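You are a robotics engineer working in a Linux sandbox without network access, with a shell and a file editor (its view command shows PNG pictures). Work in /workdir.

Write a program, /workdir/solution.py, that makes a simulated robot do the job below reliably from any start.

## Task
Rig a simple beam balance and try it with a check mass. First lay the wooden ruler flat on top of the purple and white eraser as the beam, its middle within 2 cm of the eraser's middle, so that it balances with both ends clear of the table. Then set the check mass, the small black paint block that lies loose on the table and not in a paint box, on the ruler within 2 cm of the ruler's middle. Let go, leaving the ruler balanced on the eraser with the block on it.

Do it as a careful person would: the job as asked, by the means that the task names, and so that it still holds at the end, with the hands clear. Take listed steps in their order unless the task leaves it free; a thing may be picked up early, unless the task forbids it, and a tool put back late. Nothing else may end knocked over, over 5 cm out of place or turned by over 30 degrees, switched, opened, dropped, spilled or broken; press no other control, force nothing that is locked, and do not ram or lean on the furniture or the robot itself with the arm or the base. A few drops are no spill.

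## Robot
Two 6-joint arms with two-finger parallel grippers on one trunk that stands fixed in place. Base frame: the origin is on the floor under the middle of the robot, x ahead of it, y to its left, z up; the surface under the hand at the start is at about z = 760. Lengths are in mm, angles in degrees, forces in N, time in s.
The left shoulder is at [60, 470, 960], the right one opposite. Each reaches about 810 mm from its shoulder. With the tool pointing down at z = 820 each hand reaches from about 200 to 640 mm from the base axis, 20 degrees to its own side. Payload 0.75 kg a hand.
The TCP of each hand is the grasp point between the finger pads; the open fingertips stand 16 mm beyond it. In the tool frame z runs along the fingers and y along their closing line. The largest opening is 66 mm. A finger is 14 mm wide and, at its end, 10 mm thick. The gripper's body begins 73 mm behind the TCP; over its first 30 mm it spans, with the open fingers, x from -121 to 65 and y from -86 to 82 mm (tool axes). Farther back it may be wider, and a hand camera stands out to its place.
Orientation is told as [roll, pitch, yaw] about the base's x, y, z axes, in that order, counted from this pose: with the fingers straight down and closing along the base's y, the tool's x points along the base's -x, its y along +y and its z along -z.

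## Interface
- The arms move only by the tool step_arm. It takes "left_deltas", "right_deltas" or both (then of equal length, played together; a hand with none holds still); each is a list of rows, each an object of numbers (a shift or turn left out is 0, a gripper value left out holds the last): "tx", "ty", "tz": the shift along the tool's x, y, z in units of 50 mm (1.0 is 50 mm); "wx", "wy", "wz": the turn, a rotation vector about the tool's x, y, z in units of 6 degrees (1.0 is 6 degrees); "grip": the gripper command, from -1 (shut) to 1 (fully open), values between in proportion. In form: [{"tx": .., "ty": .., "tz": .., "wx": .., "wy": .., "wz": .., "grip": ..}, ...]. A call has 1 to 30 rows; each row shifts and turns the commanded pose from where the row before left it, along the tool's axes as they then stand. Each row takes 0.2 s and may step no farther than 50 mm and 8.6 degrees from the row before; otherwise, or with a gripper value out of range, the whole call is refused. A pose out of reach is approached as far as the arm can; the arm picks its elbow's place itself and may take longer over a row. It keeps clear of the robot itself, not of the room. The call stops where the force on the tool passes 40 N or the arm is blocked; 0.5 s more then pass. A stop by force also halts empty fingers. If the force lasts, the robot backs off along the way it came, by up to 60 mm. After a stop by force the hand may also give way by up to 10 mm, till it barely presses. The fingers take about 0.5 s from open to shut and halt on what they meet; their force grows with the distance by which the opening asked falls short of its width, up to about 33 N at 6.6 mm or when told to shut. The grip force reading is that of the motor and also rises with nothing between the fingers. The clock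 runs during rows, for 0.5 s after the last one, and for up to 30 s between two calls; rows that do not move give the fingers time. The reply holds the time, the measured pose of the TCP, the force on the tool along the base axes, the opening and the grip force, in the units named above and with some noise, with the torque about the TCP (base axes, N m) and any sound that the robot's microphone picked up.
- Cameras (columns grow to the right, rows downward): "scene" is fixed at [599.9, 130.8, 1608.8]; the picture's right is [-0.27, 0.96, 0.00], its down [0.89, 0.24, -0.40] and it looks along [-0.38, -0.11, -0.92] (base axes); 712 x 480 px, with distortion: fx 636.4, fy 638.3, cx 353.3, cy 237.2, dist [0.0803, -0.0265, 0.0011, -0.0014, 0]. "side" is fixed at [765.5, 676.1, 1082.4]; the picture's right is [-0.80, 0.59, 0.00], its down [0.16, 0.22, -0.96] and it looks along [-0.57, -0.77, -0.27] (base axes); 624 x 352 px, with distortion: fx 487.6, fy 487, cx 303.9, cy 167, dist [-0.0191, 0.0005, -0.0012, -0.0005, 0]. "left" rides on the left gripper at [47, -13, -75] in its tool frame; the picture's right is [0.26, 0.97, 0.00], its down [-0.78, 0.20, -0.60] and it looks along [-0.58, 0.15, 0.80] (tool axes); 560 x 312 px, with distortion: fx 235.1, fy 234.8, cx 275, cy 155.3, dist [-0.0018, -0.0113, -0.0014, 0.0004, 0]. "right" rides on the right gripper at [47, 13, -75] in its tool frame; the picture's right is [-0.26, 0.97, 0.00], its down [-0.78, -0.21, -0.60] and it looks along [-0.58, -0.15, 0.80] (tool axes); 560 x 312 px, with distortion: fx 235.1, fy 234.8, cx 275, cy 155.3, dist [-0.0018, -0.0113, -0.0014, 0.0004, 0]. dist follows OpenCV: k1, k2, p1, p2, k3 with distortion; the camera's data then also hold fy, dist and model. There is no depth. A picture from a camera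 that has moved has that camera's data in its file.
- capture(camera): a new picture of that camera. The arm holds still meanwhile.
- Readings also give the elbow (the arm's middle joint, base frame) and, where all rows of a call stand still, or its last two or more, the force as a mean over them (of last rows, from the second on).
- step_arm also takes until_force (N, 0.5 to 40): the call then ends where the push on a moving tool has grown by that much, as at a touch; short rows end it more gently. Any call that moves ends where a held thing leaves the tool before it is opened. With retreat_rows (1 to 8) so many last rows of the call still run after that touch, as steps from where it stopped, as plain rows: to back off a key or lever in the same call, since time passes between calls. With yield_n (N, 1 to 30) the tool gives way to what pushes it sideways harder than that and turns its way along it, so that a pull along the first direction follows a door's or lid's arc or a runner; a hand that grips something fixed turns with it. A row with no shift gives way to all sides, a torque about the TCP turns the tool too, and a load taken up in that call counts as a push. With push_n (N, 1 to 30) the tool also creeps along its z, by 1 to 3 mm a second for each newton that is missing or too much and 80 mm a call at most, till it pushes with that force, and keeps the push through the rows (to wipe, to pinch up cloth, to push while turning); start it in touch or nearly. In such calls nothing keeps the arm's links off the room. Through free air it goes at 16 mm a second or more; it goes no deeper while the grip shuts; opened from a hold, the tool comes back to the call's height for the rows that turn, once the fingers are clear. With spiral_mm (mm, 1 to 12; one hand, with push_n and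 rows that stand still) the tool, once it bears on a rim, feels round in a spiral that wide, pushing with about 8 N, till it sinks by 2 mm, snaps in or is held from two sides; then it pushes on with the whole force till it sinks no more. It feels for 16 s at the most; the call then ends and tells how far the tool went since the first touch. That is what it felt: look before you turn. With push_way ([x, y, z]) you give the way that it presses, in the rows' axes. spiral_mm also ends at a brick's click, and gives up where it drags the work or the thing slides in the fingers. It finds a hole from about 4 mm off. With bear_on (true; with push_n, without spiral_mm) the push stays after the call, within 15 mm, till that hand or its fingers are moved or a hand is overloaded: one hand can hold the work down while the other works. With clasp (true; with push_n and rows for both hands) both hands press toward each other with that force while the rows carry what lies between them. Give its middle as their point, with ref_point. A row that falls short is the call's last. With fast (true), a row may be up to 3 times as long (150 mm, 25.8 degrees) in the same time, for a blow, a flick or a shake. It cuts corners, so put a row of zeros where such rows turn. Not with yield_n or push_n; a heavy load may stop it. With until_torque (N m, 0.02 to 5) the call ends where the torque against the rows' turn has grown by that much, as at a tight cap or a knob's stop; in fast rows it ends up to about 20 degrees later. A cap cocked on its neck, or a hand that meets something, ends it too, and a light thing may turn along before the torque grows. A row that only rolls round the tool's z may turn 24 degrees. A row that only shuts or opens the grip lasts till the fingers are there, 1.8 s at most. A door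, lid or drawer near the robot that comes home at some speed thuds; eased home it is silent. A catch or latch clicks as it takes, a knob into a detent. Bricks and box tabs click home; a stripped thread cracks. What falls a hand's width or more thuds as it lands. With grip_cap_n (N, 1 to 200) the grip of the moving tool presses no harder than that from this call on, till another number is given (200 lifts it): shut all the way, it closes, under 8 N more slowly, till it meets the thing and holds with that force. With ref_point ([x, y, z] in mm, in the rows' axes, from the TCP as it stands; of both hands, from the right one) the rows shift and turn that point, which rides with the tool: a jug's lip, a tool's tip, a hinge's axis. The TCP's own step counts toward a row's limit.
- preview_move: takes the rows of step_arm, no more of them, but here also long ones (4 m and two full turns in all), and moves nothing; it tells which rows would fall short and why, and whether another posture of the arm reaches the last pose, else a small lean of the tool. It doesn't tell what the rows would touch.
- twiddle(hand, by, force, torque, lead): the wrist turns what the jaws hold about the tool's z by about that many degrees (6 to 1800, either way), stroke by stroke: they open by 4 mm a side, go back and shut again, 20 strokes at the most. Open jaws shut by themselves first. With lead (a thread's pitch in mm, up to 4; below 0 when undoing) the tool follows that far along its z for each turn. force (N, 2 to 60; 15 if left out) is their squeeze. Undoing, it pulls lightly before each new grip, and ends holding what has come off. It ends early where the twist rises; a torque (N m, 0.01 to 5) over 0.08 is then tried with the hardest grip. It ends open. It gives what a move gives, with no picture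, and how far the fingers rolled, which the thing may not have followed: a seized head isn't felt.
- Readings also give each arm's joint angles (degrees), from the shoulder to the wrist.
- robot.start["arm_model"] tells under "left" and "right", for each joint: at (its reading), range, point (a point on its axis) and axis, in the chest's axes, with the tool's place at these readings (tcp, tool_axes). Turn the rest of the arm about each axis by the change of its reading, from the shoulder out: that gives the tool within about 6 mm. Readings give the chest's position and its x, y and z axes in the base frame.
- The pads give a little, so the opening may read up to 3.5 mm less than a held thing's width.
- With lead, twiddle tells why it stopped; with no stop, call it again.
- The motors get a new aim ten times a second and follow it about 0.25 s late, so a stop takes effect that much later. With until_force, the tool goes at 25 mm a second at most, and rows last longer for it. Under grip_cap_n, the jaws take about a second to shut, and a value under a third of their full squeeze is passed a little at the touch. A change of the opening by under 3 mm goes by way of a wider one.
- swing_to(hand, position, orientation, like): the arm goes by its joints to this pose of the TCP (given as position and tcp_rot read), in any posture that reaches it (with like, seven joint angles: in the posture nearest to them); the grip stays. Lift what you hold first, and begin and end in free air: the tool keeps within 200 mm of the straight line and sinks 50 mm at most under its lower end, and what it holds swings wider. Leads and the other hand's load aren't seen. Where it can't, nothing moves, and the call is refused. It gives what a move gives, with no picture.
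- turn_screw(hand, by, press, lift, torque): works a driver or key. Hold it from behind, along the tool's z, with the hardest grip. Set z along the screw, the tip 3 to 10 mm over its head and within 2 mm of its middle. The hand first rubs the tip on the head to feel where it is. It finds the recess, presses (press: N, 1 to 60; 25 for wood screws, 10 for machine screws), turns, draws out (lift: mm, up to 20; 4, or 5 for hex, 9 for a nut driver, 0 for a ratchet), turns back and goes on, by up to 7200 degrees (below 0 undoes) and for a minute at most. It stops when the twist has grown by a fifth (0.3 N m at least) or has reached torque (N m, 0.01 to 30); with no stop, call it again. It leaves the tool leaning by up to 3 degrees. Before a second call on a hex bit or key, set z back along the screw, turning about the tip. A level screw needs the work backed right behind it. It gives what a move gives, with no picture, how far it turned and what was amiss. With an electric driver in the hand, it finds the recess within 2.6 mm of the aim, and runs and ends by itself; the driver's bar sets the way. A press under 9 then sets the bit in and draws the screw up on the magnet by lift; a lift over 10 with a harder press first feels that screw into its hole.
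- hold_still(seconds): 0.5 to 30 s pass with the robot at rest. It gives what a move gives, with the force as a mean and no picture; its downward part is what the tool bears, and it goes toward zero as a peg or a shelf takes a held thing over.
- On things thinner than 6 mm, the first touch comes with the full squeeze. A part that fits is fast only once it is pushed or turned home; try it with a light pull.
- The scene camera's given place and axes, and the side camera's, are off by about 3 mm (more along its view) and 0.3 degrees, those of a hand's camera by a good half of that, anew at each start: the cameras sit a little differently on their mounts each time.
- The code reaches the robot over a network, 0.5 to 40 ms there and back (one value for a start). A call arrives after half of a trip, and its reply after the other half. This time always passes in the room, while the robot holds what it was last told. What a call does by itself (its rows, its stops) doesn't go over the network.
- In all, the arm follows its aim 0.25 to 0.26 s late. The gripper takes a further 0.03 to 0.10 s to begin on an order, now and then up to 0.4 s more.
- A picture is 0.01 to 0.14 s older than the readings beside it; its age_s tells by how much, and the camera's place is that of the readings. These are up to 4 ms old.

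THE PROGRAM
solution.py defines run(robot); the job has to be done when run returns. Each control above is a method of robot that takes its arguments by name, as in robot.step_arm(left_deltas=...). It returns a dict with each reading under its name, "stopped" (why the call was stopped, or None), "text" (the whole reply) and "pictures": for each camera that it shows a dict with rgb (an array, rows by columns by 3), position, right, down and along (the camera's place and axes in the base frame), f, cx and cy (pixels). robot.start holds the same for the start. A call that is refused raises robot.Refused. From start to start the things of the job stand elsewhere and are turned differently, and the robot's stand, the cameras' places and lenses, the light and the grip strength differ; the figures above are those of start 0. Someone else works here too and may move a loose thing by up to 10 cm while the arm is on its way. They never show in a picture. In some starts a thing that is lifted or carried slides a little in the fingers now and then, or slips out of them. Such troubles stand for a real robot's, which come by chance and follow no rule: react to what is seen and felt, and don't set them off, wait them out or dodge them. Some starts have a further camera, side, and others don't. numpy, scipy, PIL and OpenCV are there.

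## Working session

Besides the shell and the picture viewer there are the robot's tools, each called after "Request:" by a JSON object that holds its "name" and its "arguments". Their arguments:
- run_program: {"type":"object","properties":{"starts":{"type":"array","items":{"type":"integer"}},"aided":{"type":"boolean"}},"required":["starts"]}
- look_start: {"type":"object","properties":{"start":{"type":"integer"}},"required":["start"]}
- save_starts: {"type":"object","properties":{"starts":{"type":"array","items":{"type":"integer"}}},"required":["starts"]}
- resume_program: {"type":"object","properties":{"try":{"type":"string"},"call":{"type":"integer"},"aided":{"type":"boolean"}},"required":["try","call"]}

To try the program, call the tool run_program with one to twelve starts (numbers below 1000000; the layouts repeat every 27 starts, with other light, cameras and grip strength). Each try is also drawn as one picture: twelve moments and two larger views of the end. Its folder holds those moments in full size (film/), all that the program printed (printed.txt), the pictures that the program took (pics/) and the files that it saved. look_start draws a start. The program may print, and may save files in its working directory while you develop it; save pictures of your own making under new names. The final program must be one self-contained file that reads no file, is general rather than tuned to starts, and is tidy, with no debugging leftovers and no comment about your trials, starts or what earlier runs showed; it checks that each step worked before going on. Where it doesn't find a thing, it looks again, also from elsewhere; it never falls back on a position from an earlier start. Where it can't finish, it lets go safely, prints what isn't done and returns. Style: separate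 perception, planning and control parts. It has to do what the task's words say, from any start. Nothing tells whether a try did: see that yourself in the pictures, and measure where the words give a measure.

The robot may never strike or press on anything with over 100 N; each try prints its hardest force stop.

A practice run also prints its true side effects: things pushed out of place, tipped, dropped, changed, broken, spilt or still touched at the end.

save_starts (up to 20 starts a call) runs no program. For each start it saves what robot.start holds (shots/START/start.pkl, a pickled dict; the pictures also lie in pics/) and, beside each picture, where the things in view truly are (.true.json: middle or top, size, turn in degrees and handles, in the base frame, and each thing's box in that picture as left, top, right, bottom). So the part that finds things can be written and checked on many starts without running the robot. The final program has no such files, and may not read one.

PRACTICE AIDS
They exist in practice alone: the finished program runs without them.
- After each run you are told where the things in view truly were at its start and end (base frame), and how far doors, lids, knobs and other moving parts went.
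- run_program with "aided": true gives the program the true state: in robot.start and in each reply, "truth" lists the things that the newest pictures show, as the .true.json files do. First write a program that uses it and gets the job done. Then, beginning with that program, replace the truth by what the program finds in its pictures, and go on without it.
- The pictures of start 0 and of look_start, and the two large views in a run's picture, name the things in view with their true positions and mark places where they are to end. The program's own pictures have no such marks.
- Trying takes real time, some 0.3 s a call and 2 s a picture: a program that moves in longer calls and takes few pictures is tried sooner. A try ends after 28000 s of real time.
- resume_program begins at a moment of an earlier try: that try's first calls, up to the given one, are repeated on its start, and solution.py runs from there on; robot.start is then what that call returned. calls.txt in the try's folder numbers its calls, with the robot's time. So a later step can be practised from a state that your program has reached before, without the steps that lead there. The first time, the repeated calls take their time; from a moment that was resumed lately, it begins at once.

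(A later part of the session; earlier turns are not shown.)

View /workdir/runs/004_start22/film.png

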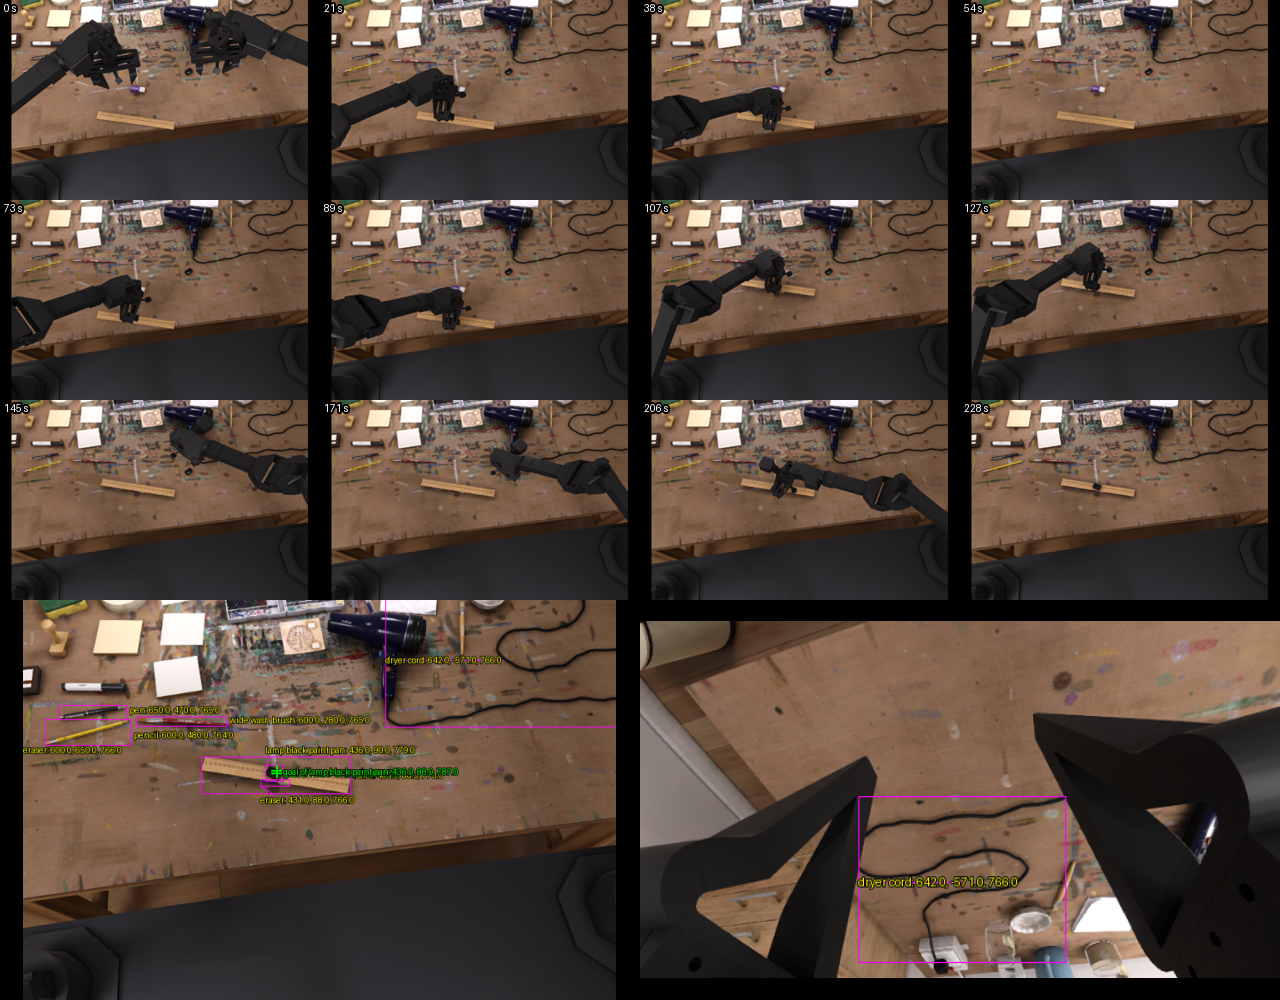

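```bash
cd /workdir && wc -l src/*.py dev/*.py && cat src/a_head.py src/b_perception.py
```

```text
  123 src/a_head.py
  387 src/b_perception.py
  167 src/c_planning.py
  141 src/d_control.py
  121 src/e_job.py
    7 dev/build.py
   21 dev/e1.py
   18 dev/geo.py
   29 dev/hooks.py
   31 dev/lib0.py
   10 dev/load.py
   88 dev/reg.py
    8 dev/sheet.py
   18 dev/t_col.py
   11 dev/t_find.py
   16 dev/t_plan.py
    9 dev/t_plat.py
   10 dev/t_reg.py
 1215 total
"""Rig a beam balance: lay the ruler on the eraser, then set the paint block on the ruler.

The scene camera's view of the table is the map in which everything is measured. The arms' readings
are some degrees off, so a hand is located in that map by matching its camera's picture to the paint
stains on the table; heights are settled by touch. The job is a loop of looking, moving one thing
and looking again, so that a thing that was moved, has slid or has fallen is simply taken up anew.

Lengths are in mm and angles in degrees. A pose is a 4 x 4 matrix.
"""
from dataclasses import dataclass, replace

import cv2
import numpy as np
from scipy.spatial.transform import Rotation

TABLE_Z = 760.0
SIZES = {"ruler": (312.0, 34.0, 3.0), "eraser": (62.0, 22.0, 12.0), "block": (32.0, 21.0, 10.0)}
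HANDS = ("left", "right")
SHOULDERS = {"left": np.array([60.0, 470.0, 960.0]), "right": np.array([60.0, -470.0, 960.0])}
TOOL_DOWN = np.diag([-1.0, 1.0, -1.0])
TCP_TO_TIPS = 16.0
FULL_OPENING = 66.0


# ======================================================================================== geometry

def make_pose(position, axes=np.eye(3)):
    pose = np.eye(4)
    pose[:3, :3], pose[:3, 3] = axes, position
    return pose


def turn(order, angles):
    return Rotation.from_euler(order, angles, degrees=True).as_matrix()


def shifted(pose, shift):
    return make_pose(pose[:3, 3] + shift, pose[:3, :3])


def transform(pose, points):
    return points @ pose[:3, :3].T + pose[:3, 3]


def rotation_between(start, end):
    """The rotation vector (base axes, degrees) that turns one pose's axes into another's."""
    return Rotation.from_matrix(end[:3, :3] @ start[:3, :3].T).as_rotvec(degrees=True)


def nudged(pose, step):
    """The pose shifted by step[:3] and turned about its origin by the rotation vector step[3:]."""
    axes = Rotation.from_rotvec(step[3:], degrees=True).as_matrix() @ pose[:3, :3]
    return make_pose(pose[:3, 3] + step[:3], axes)


def wrap(angle):
    return (angle + 180.0) % 360.0 - 180.0


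def direction(heading):
    return np.stack([np.cos(np.radians(heading)), np.sin(np.radians(heading))], axis=-1)


@dataclass
class Thing:
    """A box whose x axis runs along its length and whose z axis points up."""
    kind: str
    pose: np.ndarray

    @property
    def size(self):
        return np.array(SIZES[self.kind])

    @property
    def centre(self):
        return self.pose[:3, 3]

    @property
    def heading(self):
        return np.degrees(np.arctan2(self.pose[1, 0], self.pose[0, 0]))

    @property
    def tilt(self):
        return np.degrees(np.arccos(np.clip(self.pose[2, 2], -1.0, 1.0)))

    @property
    def bottom(self):
        return self.centre[2] - self.size[2] / 2

    @property
    def top(self):
        return self.centre[2] + self.size[2] / 2

    def corners(self, margin=0.0):
        signs = np.array([[x, y, z] for x in (-1, 1) for y in (-1, 1) for z in (-1, 1)])
        return transform(self.pose, signs * (self.size / 2 + [margin, margin, 0.0]))

    def distance_to(self, other):
        return np.linalg.norm(self.centre[:2] - other.centre[:2])


def lying(kind, place, heading, bottom=TABLE_Z):
    return Thing(kind, make_pose([*place[:2], bottom + SIZES[kind][2] / 2], turn("z", heading)))


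class Grid:
    """A level raster of the base frame: rows run along x, columns along y."""

    def __init__(self, low, high, pitch):
        self.low, self.pitch = np.array(low, float), pitch
        axes = [np.arange(a, b, pitch) for a, b in zip(low, high)]
        self.xy = np.stack(np.meshgrid(*axes, indexing="ij"), axis=-1)

    def points(self, z=TABLE_Z):
        return np.dstack([self.xy, np.full(self.xy.shape[:2], z)])

    def cells(self, xy):
        cells = np.rint((xy - self.low) / self.pitch).astype(int)
        return tuple(np.clip(cells[..., k], 0, self.xy.shape[k] - 1) for k in (0, 1))


WORK_AREA = Grid((150.0, -480.0), (750.0, 480.0), 2.0)


# ====================================================================================== perception

def blur(image, sigma):
    return cv2.GaussianBlur(image, (0, 0), sigma)


def square(side):
    return np.ones((side, side), np.uint8)


def sample(image, pixels):
    pixels = pixels.astype(np.float32)
    return cv2.remap(image, pixels[..., 0], pixels[..., 1], cv2.INTER_LINEAR)


class View:
    """One picture with its camera. Colours are logarithmic: brightness, red/green, green/blue."""

    def __init__(self, picture):
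        axes = np.column_stack([picture["right"], picture["down"], picture["along"]])
        self.pose = make_pose(picture["position"], Rotation.from_matrix(axes).as_matrix())
        self.focal = np.array([picture["f"], picture.get("fy", picture["f"])])
        self.principal = np.array([picture["cx"], picture["cy"]])
        self.distortion = picture.get("dist", np.zeros(5))
        self.rgb = np.asarray(picture["rgb"], np.float32)
        red, green, blue = np.moveaxis(np.log(self.rgb + 8.0), 2, 0)
        self.colour = np.dstack([(red + green + blue) / 3, red - green, green - blue])
        self.whole = np.ones(self.rgb.shape[:2], np.float32)
        self.clear = 1.0 - self._dark_parts()
        self.table = self.clear.copy()

    def _dark_parts(self):
        """The robot, its fingers and other big dark things."""
        value = blur(self.rgb.max(axis=2), 0.8)
        dark = (value < 0.42 * np.percentile(value, 80)).astype(np.uint8)
        dark = cv2.morphologyEx(dark, cv2.MORPH_OPEN, square(5))
        dark = cv2.morphologyEx(dark, cv2.MORPH_CLOSE, square(9))
        return cv2.dilate(dark, square(7)).astype(np.float32)

    def project(self, points):
        local = (points - self.pose[:3, 3]) @ self.pose[:3, :3]
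        x, y = np.moveaxis(local[..., :2] / np.maximum(local[..., 2:], 1e-3), -1, 0)
        k1, k2, p1, p2, k3 = self.distortion
        r2 = np.minimum(x * x + y * y, 2.5)
        gain = 1 + r2 * (k1 + r2 * (k2 + r2 * k3))
        bent = np.stack([x * gain + 2 * p1 * x * y + p2 * (r2 + 2 * x * x),
                         y * gain + 2 * p2 * x * y + p1 * (r2 + 2 * y * y)], axis=-1)
        return np.clip(bent * self.focal + self.principal, -1e4, 1e4)

    def silhouette(self, thing, margin=0.0):
        mask = np.zeros_like(self.whole)
        hull = cv2.convexHull(self.project(thing.corners(margin)).astype(np.int32))
        return cv2.fillConvexPoly(mask, hull, 1.0)

    def mark_off_table(self, things):
        for thing in things:
            self.table *= 1.0 - self.silhouette(thing, margin=6.0)

    def plan_view(self, z):
        """The work area seen from straight above, in colours relative to the table's, and where it shows."""
        pixels = self.project(WORK_AREA.points(z))
        colour, shown = sample(self.colour, pixels), sample(self.whole, pixels) > 0.99
        x, y = np.moveaxis(WORK_AREA.xy, 2, 0)
        wood = (sample(self.table, pixels) > 0.99) & (x > 310) & (x < 560) & (np.abs(y) < 320)
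        if wood.sum() < 100:
            return np.zeros_like(colour), np.zeros_like(shown)
        return (colour - np.median(colour[wood], axis=0)) * shown[..., None], shown


# --- Locating a hand's camera by the stains on the table.

POSE_SPREAD = np.array([12.0, 12.0, 8.0, 3.5, 3.5, 3.5])


def ground_in_view(view, pitch, margin=0.0):
    height = view.pose[2, 3] - TABLE_Z
    middle = view.pose[:2, 3] + view.pose[:2, 2] * height * 1.3
    half = min(1.9 * height, 340.0) + margin
    return Grid(middle - half, middle + half, pitch)


def stains(view, grid, detail):
    """The table's band-passed colour on a grid, and where it is usable."""
    points = grid.points()
    pixels = view.project(points)
    steep = np.linalg.norm(points - view.pose[:3, 3], axis=2) < 3.2 * (view.pose[2, 3] - TABLE_Z)
    usable = ((sample(view.table, pixels) > 0.99) & steep).astype(np.float32)
    colour = sample(view.colour, pixels) * np.float32([1, 2, 2]) * usable[..., None]
    fine, wide = (blur(colour, s / grid.pitch) / (blur(usable, s / grid.pitch)[..., None] + 1e-4)
                  for s in (detail, 4 * detail))
    return np.tanh((fine - wide) / 0.12) * usable[..., None], usable


def ground_motion(view, points):
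    """How the table points under fixed pixels move as the camera is nudged by POSE_SPREAD."""
    rays = points - view.pose[:3, 3]
    shift = np.concatenate([np.tile(np.eye(2), (len(rays), 1, 1)), -(rays[:, :2] / rays[:, 2:])[..., None]], 2)
    swing = np.radians(np.stack([np.cross(axis, rays) for axis in np.eye(3)], axis=2))
    return np.concatenate([shift, shift @ swing], axis=2) * POSE_SPREAD


def align_by_patches(view, scene):
    """Rough alignment: match patches over a wide range and keep the pose that most of them agree on."""
    half, reach = 11, 22
    grid = ground_in_view(view, 2.5, margin=60.0)
    (seen, seen_ok), (known, known_ok) = stains(view, grid, 2.5), stains(scene, grid, 2.5)
    points, shifts, weights = [], [], []
    for i in range(half + reach, seen.shape[0] - half - reach, 7):
        for j in range(half + reach, seen.shape[1] - half - reach, 7):
            patch = np.s_[i - half:i + half + 1, j - half:j + half + 1]
            around = np.s_[i - half - reach:i + half + reach + 1, j - half - reach:j + half + reach + 1]
            if seen_ok[patch].mean() < 0.65 or known_ok[patch].mean() < 0.3:
                continue
            _, score, _, (column, row) = cv2.minMaxLoc(
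                cv2.matchTemplate(known[around], seen[patch], cv2.TM_CCORR_NORMED))
            if score > 0.4:
                points.append([*grid.xy[i, j], TABLE_Z])
                shifts.append([(row - reach) * grid.pitch, (column - reach) * grid.pitch])
                weights.append(score)
    if len(points) < 6:
        return
    motion, shifts, weights = ground_motion(view, np.array(points)), np.array(shifts), np.array(weights)
    draw = np.random.default_rng(0)
    best_support, best_step = 0.0, np.zeros(6)
    for _ in range(200):
        agreeing = draw.choice(len(points), 3, replace=False)
        for _ in range(3):
            rows = motion[agreeing].reshape(-1, 6)
            step = np.linalg.solve(rows.T @ rows + 4 * np.eye(6), rows.T @ shifts[agreeing].ravel())
            agreeing = np.linalg.norm(motion @ step - shifts, axis=1) < 4.5
        support = weights[agreeing].sum() - 0.15 * step @ step
        if support > best_support:
            best_support, best_step = support, step
    view.pose = nudged(view.pose, best_step * POSE_SPREAD)


def align_by_pixels(view, scene, detail):
    """Fine alignment. Returns the share of the common ground that matches and the doubt in degrees."""
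    grid = ground_in_view(view, 0.8 * detail)
    known, known_ok = stains(scene, grid, detail)
    match, doubt = 0.0, np.inf
    for _ in range(8):
        seen, seen_ok = stains(view, grid, detail)
        common = cv2.erode(seen_ok * known_ok, square(3))
        at = common > 0
        if at.sum() * grid.pitch ** 2 < 2500:
            return 0.0, np.inf
        area = blur(common, 10 / grid.pitch)[at]
        seen_power, known_power, product = (blur((a * b).sum(axis=2) * common, 10 / grid.pitch)[at] / area + 1e-4
                                            for a, b in ((seen, seen), (known, known), (seen, known)))
        likeness = np.clip(product / np.sqrt(seen_power * known_power), 0.0, 1.0)
        weight = likeness ** 2 / (0.003 + 2 * known_power * (1 - likeness)) / 25
        gain = np.sqrt(known_power / seen_power)[:, None]
        seen_slope, known_slope = (np.stack(np.gradient(image, grid.pitch, axis=(0, 1)), axis=-1)[at]
                                   for image in (seen, known))
        rows = (known_slope + gain[..., None] * seen_slope) / 2 @ ground_motion(view, grid.points()[at])
        weighted = (rows * weight[:, None, None]).reshape(-1, 6).T
        covariance = np.linalg.inv(weighted @ rows.reshape(-1, 6) + np.eye(6))
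        step = covariance @ weighted @ (gain * seen[at] - known[at]).ravel() * POSE_SPREAD
        view.pose = nudged(view.pose, step)
        match, doubt = np.mean(likeness > 0.6), (np.sqrt(np.diag(covariance)) * POSE_SPREAD)[3:].max()
        if np.abs(step[:3]).max() < 0.1 and np.abs(step[3:]).max() < 0.05:
            break
    return match, doubt


def locate_camera(view, scene, roughly_known):
    """Move the view's pose to where its picture fits the scene view. Leaves it and returns False if none does."""
    guess = view.pose
    for patch_rounds in ((0, 2) if roughly_known else (2,)):
        for _ in range(patch_rounds):
            align_by_patches(view, scene)
        align_by_pixels(view, scene, 3.0)
        match, doubt = align_by_pixels(view, scene, 1.8)
        view.quality = (round(match, 2), round(doubt, 2), patch_rounds)  # DEV
        if match > 0.45 and doubt < 0.4 and np.linalg.norm(rotation_between(guess, view.pose)) < 12:
            return True
        view.pose = guess
    return False


# --- Finding the things.

class TurnedPlan:
    """Means over rectangles, for every place of a plan view at once, in axes turned by a heading."""
    SIDE = 600

    def __init__(self, image, heading):
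        along, across = direction(heading), direction(heading + 90.0)
        axes = np.array([[along[1], across[1]], [along[0], across[0]]])
        middle = np.array(image.shape[1::-1]) / 2
        self.to_plan = np.column_stack([axes, middle - axes @ np.full(2, self.SIDE / 2)])
        self.image = cv2.warpAffine(image, self.to_plan, (self.SIDE, self.SIDE),
                                    flags=cv2.INTER_LINEAR | cv2.WARP_INVERSE_MAP)
        self.means = {}

    def mean(self, channel, along, across, length, width):
        window = tuple(int(extent / WORK_AREA.pitch) // 2 * 2 + 1 for extent in (length, width))
        if (channel, window) not in self.means:
            self.means[channel, window] = cv2.blur(self.image[..., channel], window)
        offset = (-round(across / WORK_AREA.pitch), -round(along / WORK_AREA.pitch))
        return np.roll(self.means[channel, window], offset, axis=(0, 1))

    def place(self, pixel):
        return WORK_AREA.low + (self.to_plan @ [*pixel, 1.0])[::-1] * WORK_AREA.pitch


def ramp(value, zero, one):
    return np.clip((value - zero) / (one - zero), 0.0, 1.0)


def ruler_evidence(light, red, yellow):
    wood = ramp(np.abs(red), 0.16, 0.08) * ramp(np.abs(yellow - 0.08), 0.3, 0.2) * ramp(light, -0.7, -0.4)
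    return [(0.6 * light + 1.4 * yellow) * wood, wood, wood * ramp(yellow, 0.03, 0.09)]


def ruler_score(plan):
    """A strip that is lighter and yellower than the wood on both sides of it and beyond its ends."""
    inside = plan.mean(0, 0, 0, 52, 26)
    sides = [ramp(inside - plan.mean(0, 0, side, 52, 6), 0.0, 0.25) * ramp(plan.mean(1, 0, side, 52, 6), 0.2, 0.7)
             for side in (-24, 24)]
    piece = np.minimum(*sides) * ramp(plan.mean(2, 0, 0, 52, 26), 0.2, 0.7)
    pieces = [np.roll(piece, round(along / WORK_AREA.pitch), axis=1) for along in range(-130, 131, 52)]
    ends = [ramp(plan.mean(0, end * 150, 0, 10, 26) - plan.mean(0, end * 162, 0, 10, 26), 0.0, 0.3) for end in (-1, 1)]
    return (sum(pieces) + 0.75 * sum(ends)) / 7.5


def eraser_evidence(light, red, yellow):
    purple = ramp(yellow, -0.3, -0.65) * ramp(light, -1.0, -0.6) * ramp(red, -0.15, 0.0)
    white = ramp(light, 0.0, 0.3) * ramp(yellow, -0.03, -0.13) * (1 - purple)
    return [purple, white]


def eraser_score(plan):
    """A purple sleeve with a white end."""
    beside = np.maximum(plan.mean(0, -10, -20, 38, 6), plan.mean(0, -10, 20, 38, 6))
    sleeve = plan.mean(0, -10, 0, 38, 18) - beside
    return sleeve * (0.4 + 0.6 * plan.mean(1, 22, 0, 18, 18))


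def block_evidence(light, red, yellow):
    wood = ramp(light, -0.8, -0.5) * ramp(red, -0.2, -0.1) * ramp(yellow, -0.2, -0.1)
    return [ramp(light, -0.6, -1.05), wood]


def block_score(plan):
    """A black patch with bare wood round it, unlike the pans in the paint box."""
    ring = [(0, -20, 30, 6), (0, 20, 30, 6), (-26, 0, 6, 18), (26, 0, 6, 18)]
    wood = sum(plan.mean(1, *side) for side in ring) / 4
    dark = np.max([plan.mean(0, *side) for side in ring], axis=0)
    return plan.mean(0, 0, 0, 30, 18) * ramp(wood, 0.1, 0.7) * (1 - 0.6 * dark)


FINDERS = {"ruler": (ruler_evidence, ruler_score, np.arange(0, 180, 2.5), 0.5),
           "eraser": (eraser_evidence, eraser_score, np.arange(0, 360, 10), 0.4),
           "block": (block_evidence, block_score, np.arange(0, 180, 10), 0.5)}


def find_thing(view, kind):
    """The best match for a thing anywhere in the work area, taken as lying on the table; None if it is poor."""
    evidence, score, headings, least = FINDERS[kind]
    colour, shown = view.plan_view(TABLE_Z + SIZES[kind][2] * 0.7)
    image = np.dstack(evidence(*np.moveaxis(colour, 2, 0))).astype(np.float32) * shown[..., None]
    best, found = least, None
    for heading in headings:
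        plan = TurnedPlan(image, heading)
        _, value, _, pixel = cv2.minMaxLoc(score(plan))
        if value > best:
            best, found = value, lying(kind, plan.place(pixel), heading)
    view.score = best  # DEV
    return found


# --- Fitting a thing's outline.

def outline_contrast(view, kind):
    """An image that is higher on the thing than round it, and the least step that counts as its edge."""
    if kind == "ruler":
        return 0.6 * view.colour[..., 0] + 1.4 * view.colour[..., 2], 0.1
    relative = view.rgb / np.median(view.rgb[view.clear > 0], axis=0)
    if kind == "eraser":
        return relative[..., 2] - relative[..., 0], 0.15
    return -relative.mean(axis=2), 0.2


def outline(view, thing):
    """Points on the thing's silhouette and the outward normals there in the picture."""
    corners = thing.corners()
    pixels = view.project(corners)
    hull = cv2.convexHull(pixels.astype(np.float32), returnPoints=False).ravel()
    points, normals = [], []
    for a, b in zip(hull, np.roll(hull, -1)):
        length = np.linalg.norm(corners[b] - corners[a])
        count = int(np.clip(length / 2.5, 1, 40)) if length > 5 else 0
        points.append(corners[a] + np.linspace(0, 1, count + 2)[1:-1, None] * (corners[b] - corners[a]))
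        along = view.project(points[-1] + (corners[b] - corners[a]) / length) - view.project(points[-1])
        normals.append(along[:, ::-1] * [1, -1] / (np.linalg.norm(along, axis=1, keepdims=True) + 1e-9))
    return np.vstack(points), np.vstack(normals)


def measure_edges(view, thing, contrast, reach):
    """For each outline point in sight: the pixels to the edge found near it, and whether there is one."""
    image, least = contrast
    points, normals = outline(view, thing)
    pixels = view.project(points)
    scale = view.focal[0] / np.linalg.norm(points - view.pose[:3, 3], axis=1)
    spacing = np.maximum(reach * scale, 2.0)[:, None] / 10
    line = pixels[:, None] + (spacing * np.arange(-10, 11))[..., None] * normals[:, None]
    inner, outer = line - 1.5 * normals[:, None], line + 1.5 * normals[:, None]
    clear = view.whole if thing.kind == "block" else view.clear
    open_to_view = np.minimum(sample(clear, inner), sample(clear, outer)) > 0.99
    step = (sample(image, inner) - sample(image, outer)) * open_to_view
    peak = 1 + step[:, 1:-1].argmax(axis=1)
    before, top, after = (step[np.arange(len(step)), peak + k] for k in (-1, 0, 1))
    offsets = (peak - 10 + np.clip((after - before) / (2 * (2 * top - before - after) + 1e-6), -1, 1)) * spacing[:, 0]
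    found = (top > least) & (top >= np.maximum(before, after)) & (np.minimum(before, after) > 0)
    in_sight = open_to_view[:, 7:14].all(axis=1) | found
    return points[in_sight], normals[in_sight], offsets[in_sight], found[in_sight]


def fit_thing(views, guess, spread, reaches=(6.0, 4.0, 2.5, 2.5)):
    """Fit a thing to its edges in some views. spread is how far it may be from the guess, in its own axes.

    Returns the thing and, for each view, the share of its outline in sight that lies on an edge.
    """
    spread = np.array(spread, float)
    contrasts = [outline_contrast(view, guess.kind) for view in views]

    def posed(state):
        return replace(guess, pose=guess.pose @ nudged(np.eye(4), state * spread))

    state, shares = np.zeros(6), []
    for reach in reaches:
        thing, rows, offsets, owners, counts = posed(state), [], [], [], []
        changes = [posed(state + 0.01 * unit).pose @ np.linalg.inv(thing.pose) for unit in np.eye(6)]
        for index, (view, contrast) in enumerate(zip(views, contrasts)):
            points, normals, offset, found = measure_edges(view, thing, contrast, reach)
            motion = [((view.project(transform(change, points)) - view.project(points)) * normals).sum(axis=1) / 0.01
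                      for change in changes]
            rows.append(np.column_stack(motion)[found])
            offsets.append(offset[found])
            owners.append(np.full(found.sum(), index))
            counts.append(max(len(found), 8))
        rows, offsets, owners = np.vstack(rows), np.concatenate(offsets), np.concatenate(owners)
        step = np.zeros(6)
        for tolerance in (8.0, 4.0, 2.0, 1.0, 1.0):
            weighted = rows.T / (1 + ((offsets - rows @ step) / tolerance) ** 2)
            step = np.linalg.solve(weighted @ rows + np.eye(6), weighted @ offsets - state)
        state = state + step
        on_edge = np.abs(offsets - rows @ step) < 2.0
        shares = [np.sum(on_edge & (owners == index)) / count for index, count in enumerate(counts)]
    return posed(state), shares


class Clutter:
    """How far each place of the work area is from what stands or lies on the table."""

    def __init__(self, scene, things):
        self.things = things
        colour, shown = scene.plan_view(TABLE_Z + 5.0)
        light, red, yellow = np.moveaxis(colour, 2, 0)
        other = WORK_AREA.xy[..., 0] > 330
        for thing in things.values():
            other &= self._gap_to(thing, WORK_AREA.xy) > 12
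        dark = ((light < -0.85) & other).astype(np.uint8)
        coloured = ((np.abs(red) > 0.3) | (np.abs(yellow) > 0.3) | (light > 0.4)) & other
        self.maps = {"tall": self._distances(cv2.morphologyEx(dark, cv2.MORPH_OPEN, square(7))),
                     "low": self._distances(cv2.morphologyEx(dark, cv2.MORPH_OPEN, square(2))),
                     "doubtful": self._distances(cv2.morphologyEx(coloured.astype(np.uint8), cv2.MORPH_OPEN,
                                                                  square(3)) | ~shown)}

    @staticmethod
    def _distances(mask):
        return cv2.distanceTransform((mask == 0).astype(np.uint8), cv2.DIST_L2, 3) * WORK_AREA.pitch

    @staticmethod
    def _gap_to(thing, xy):
        local = (xy - thing.centre[:2]) @ thing.pose[:2, :2]
        return np.linalg.norm(np.maximum(np.abs(local) - thing.size[:2] / 2, 0.0), axis=-1)

    def gap(self, name, xy):
        """Distance from points to one of the maps or to one of the job's things."""
        if name in self.maps:
            return self.maps[name][WORK_AREA.cells(xy)]
        return self._gap_to(self.things[name], xy) if name in self.things else np.full(xy.shape[:-1], np.inf)
```

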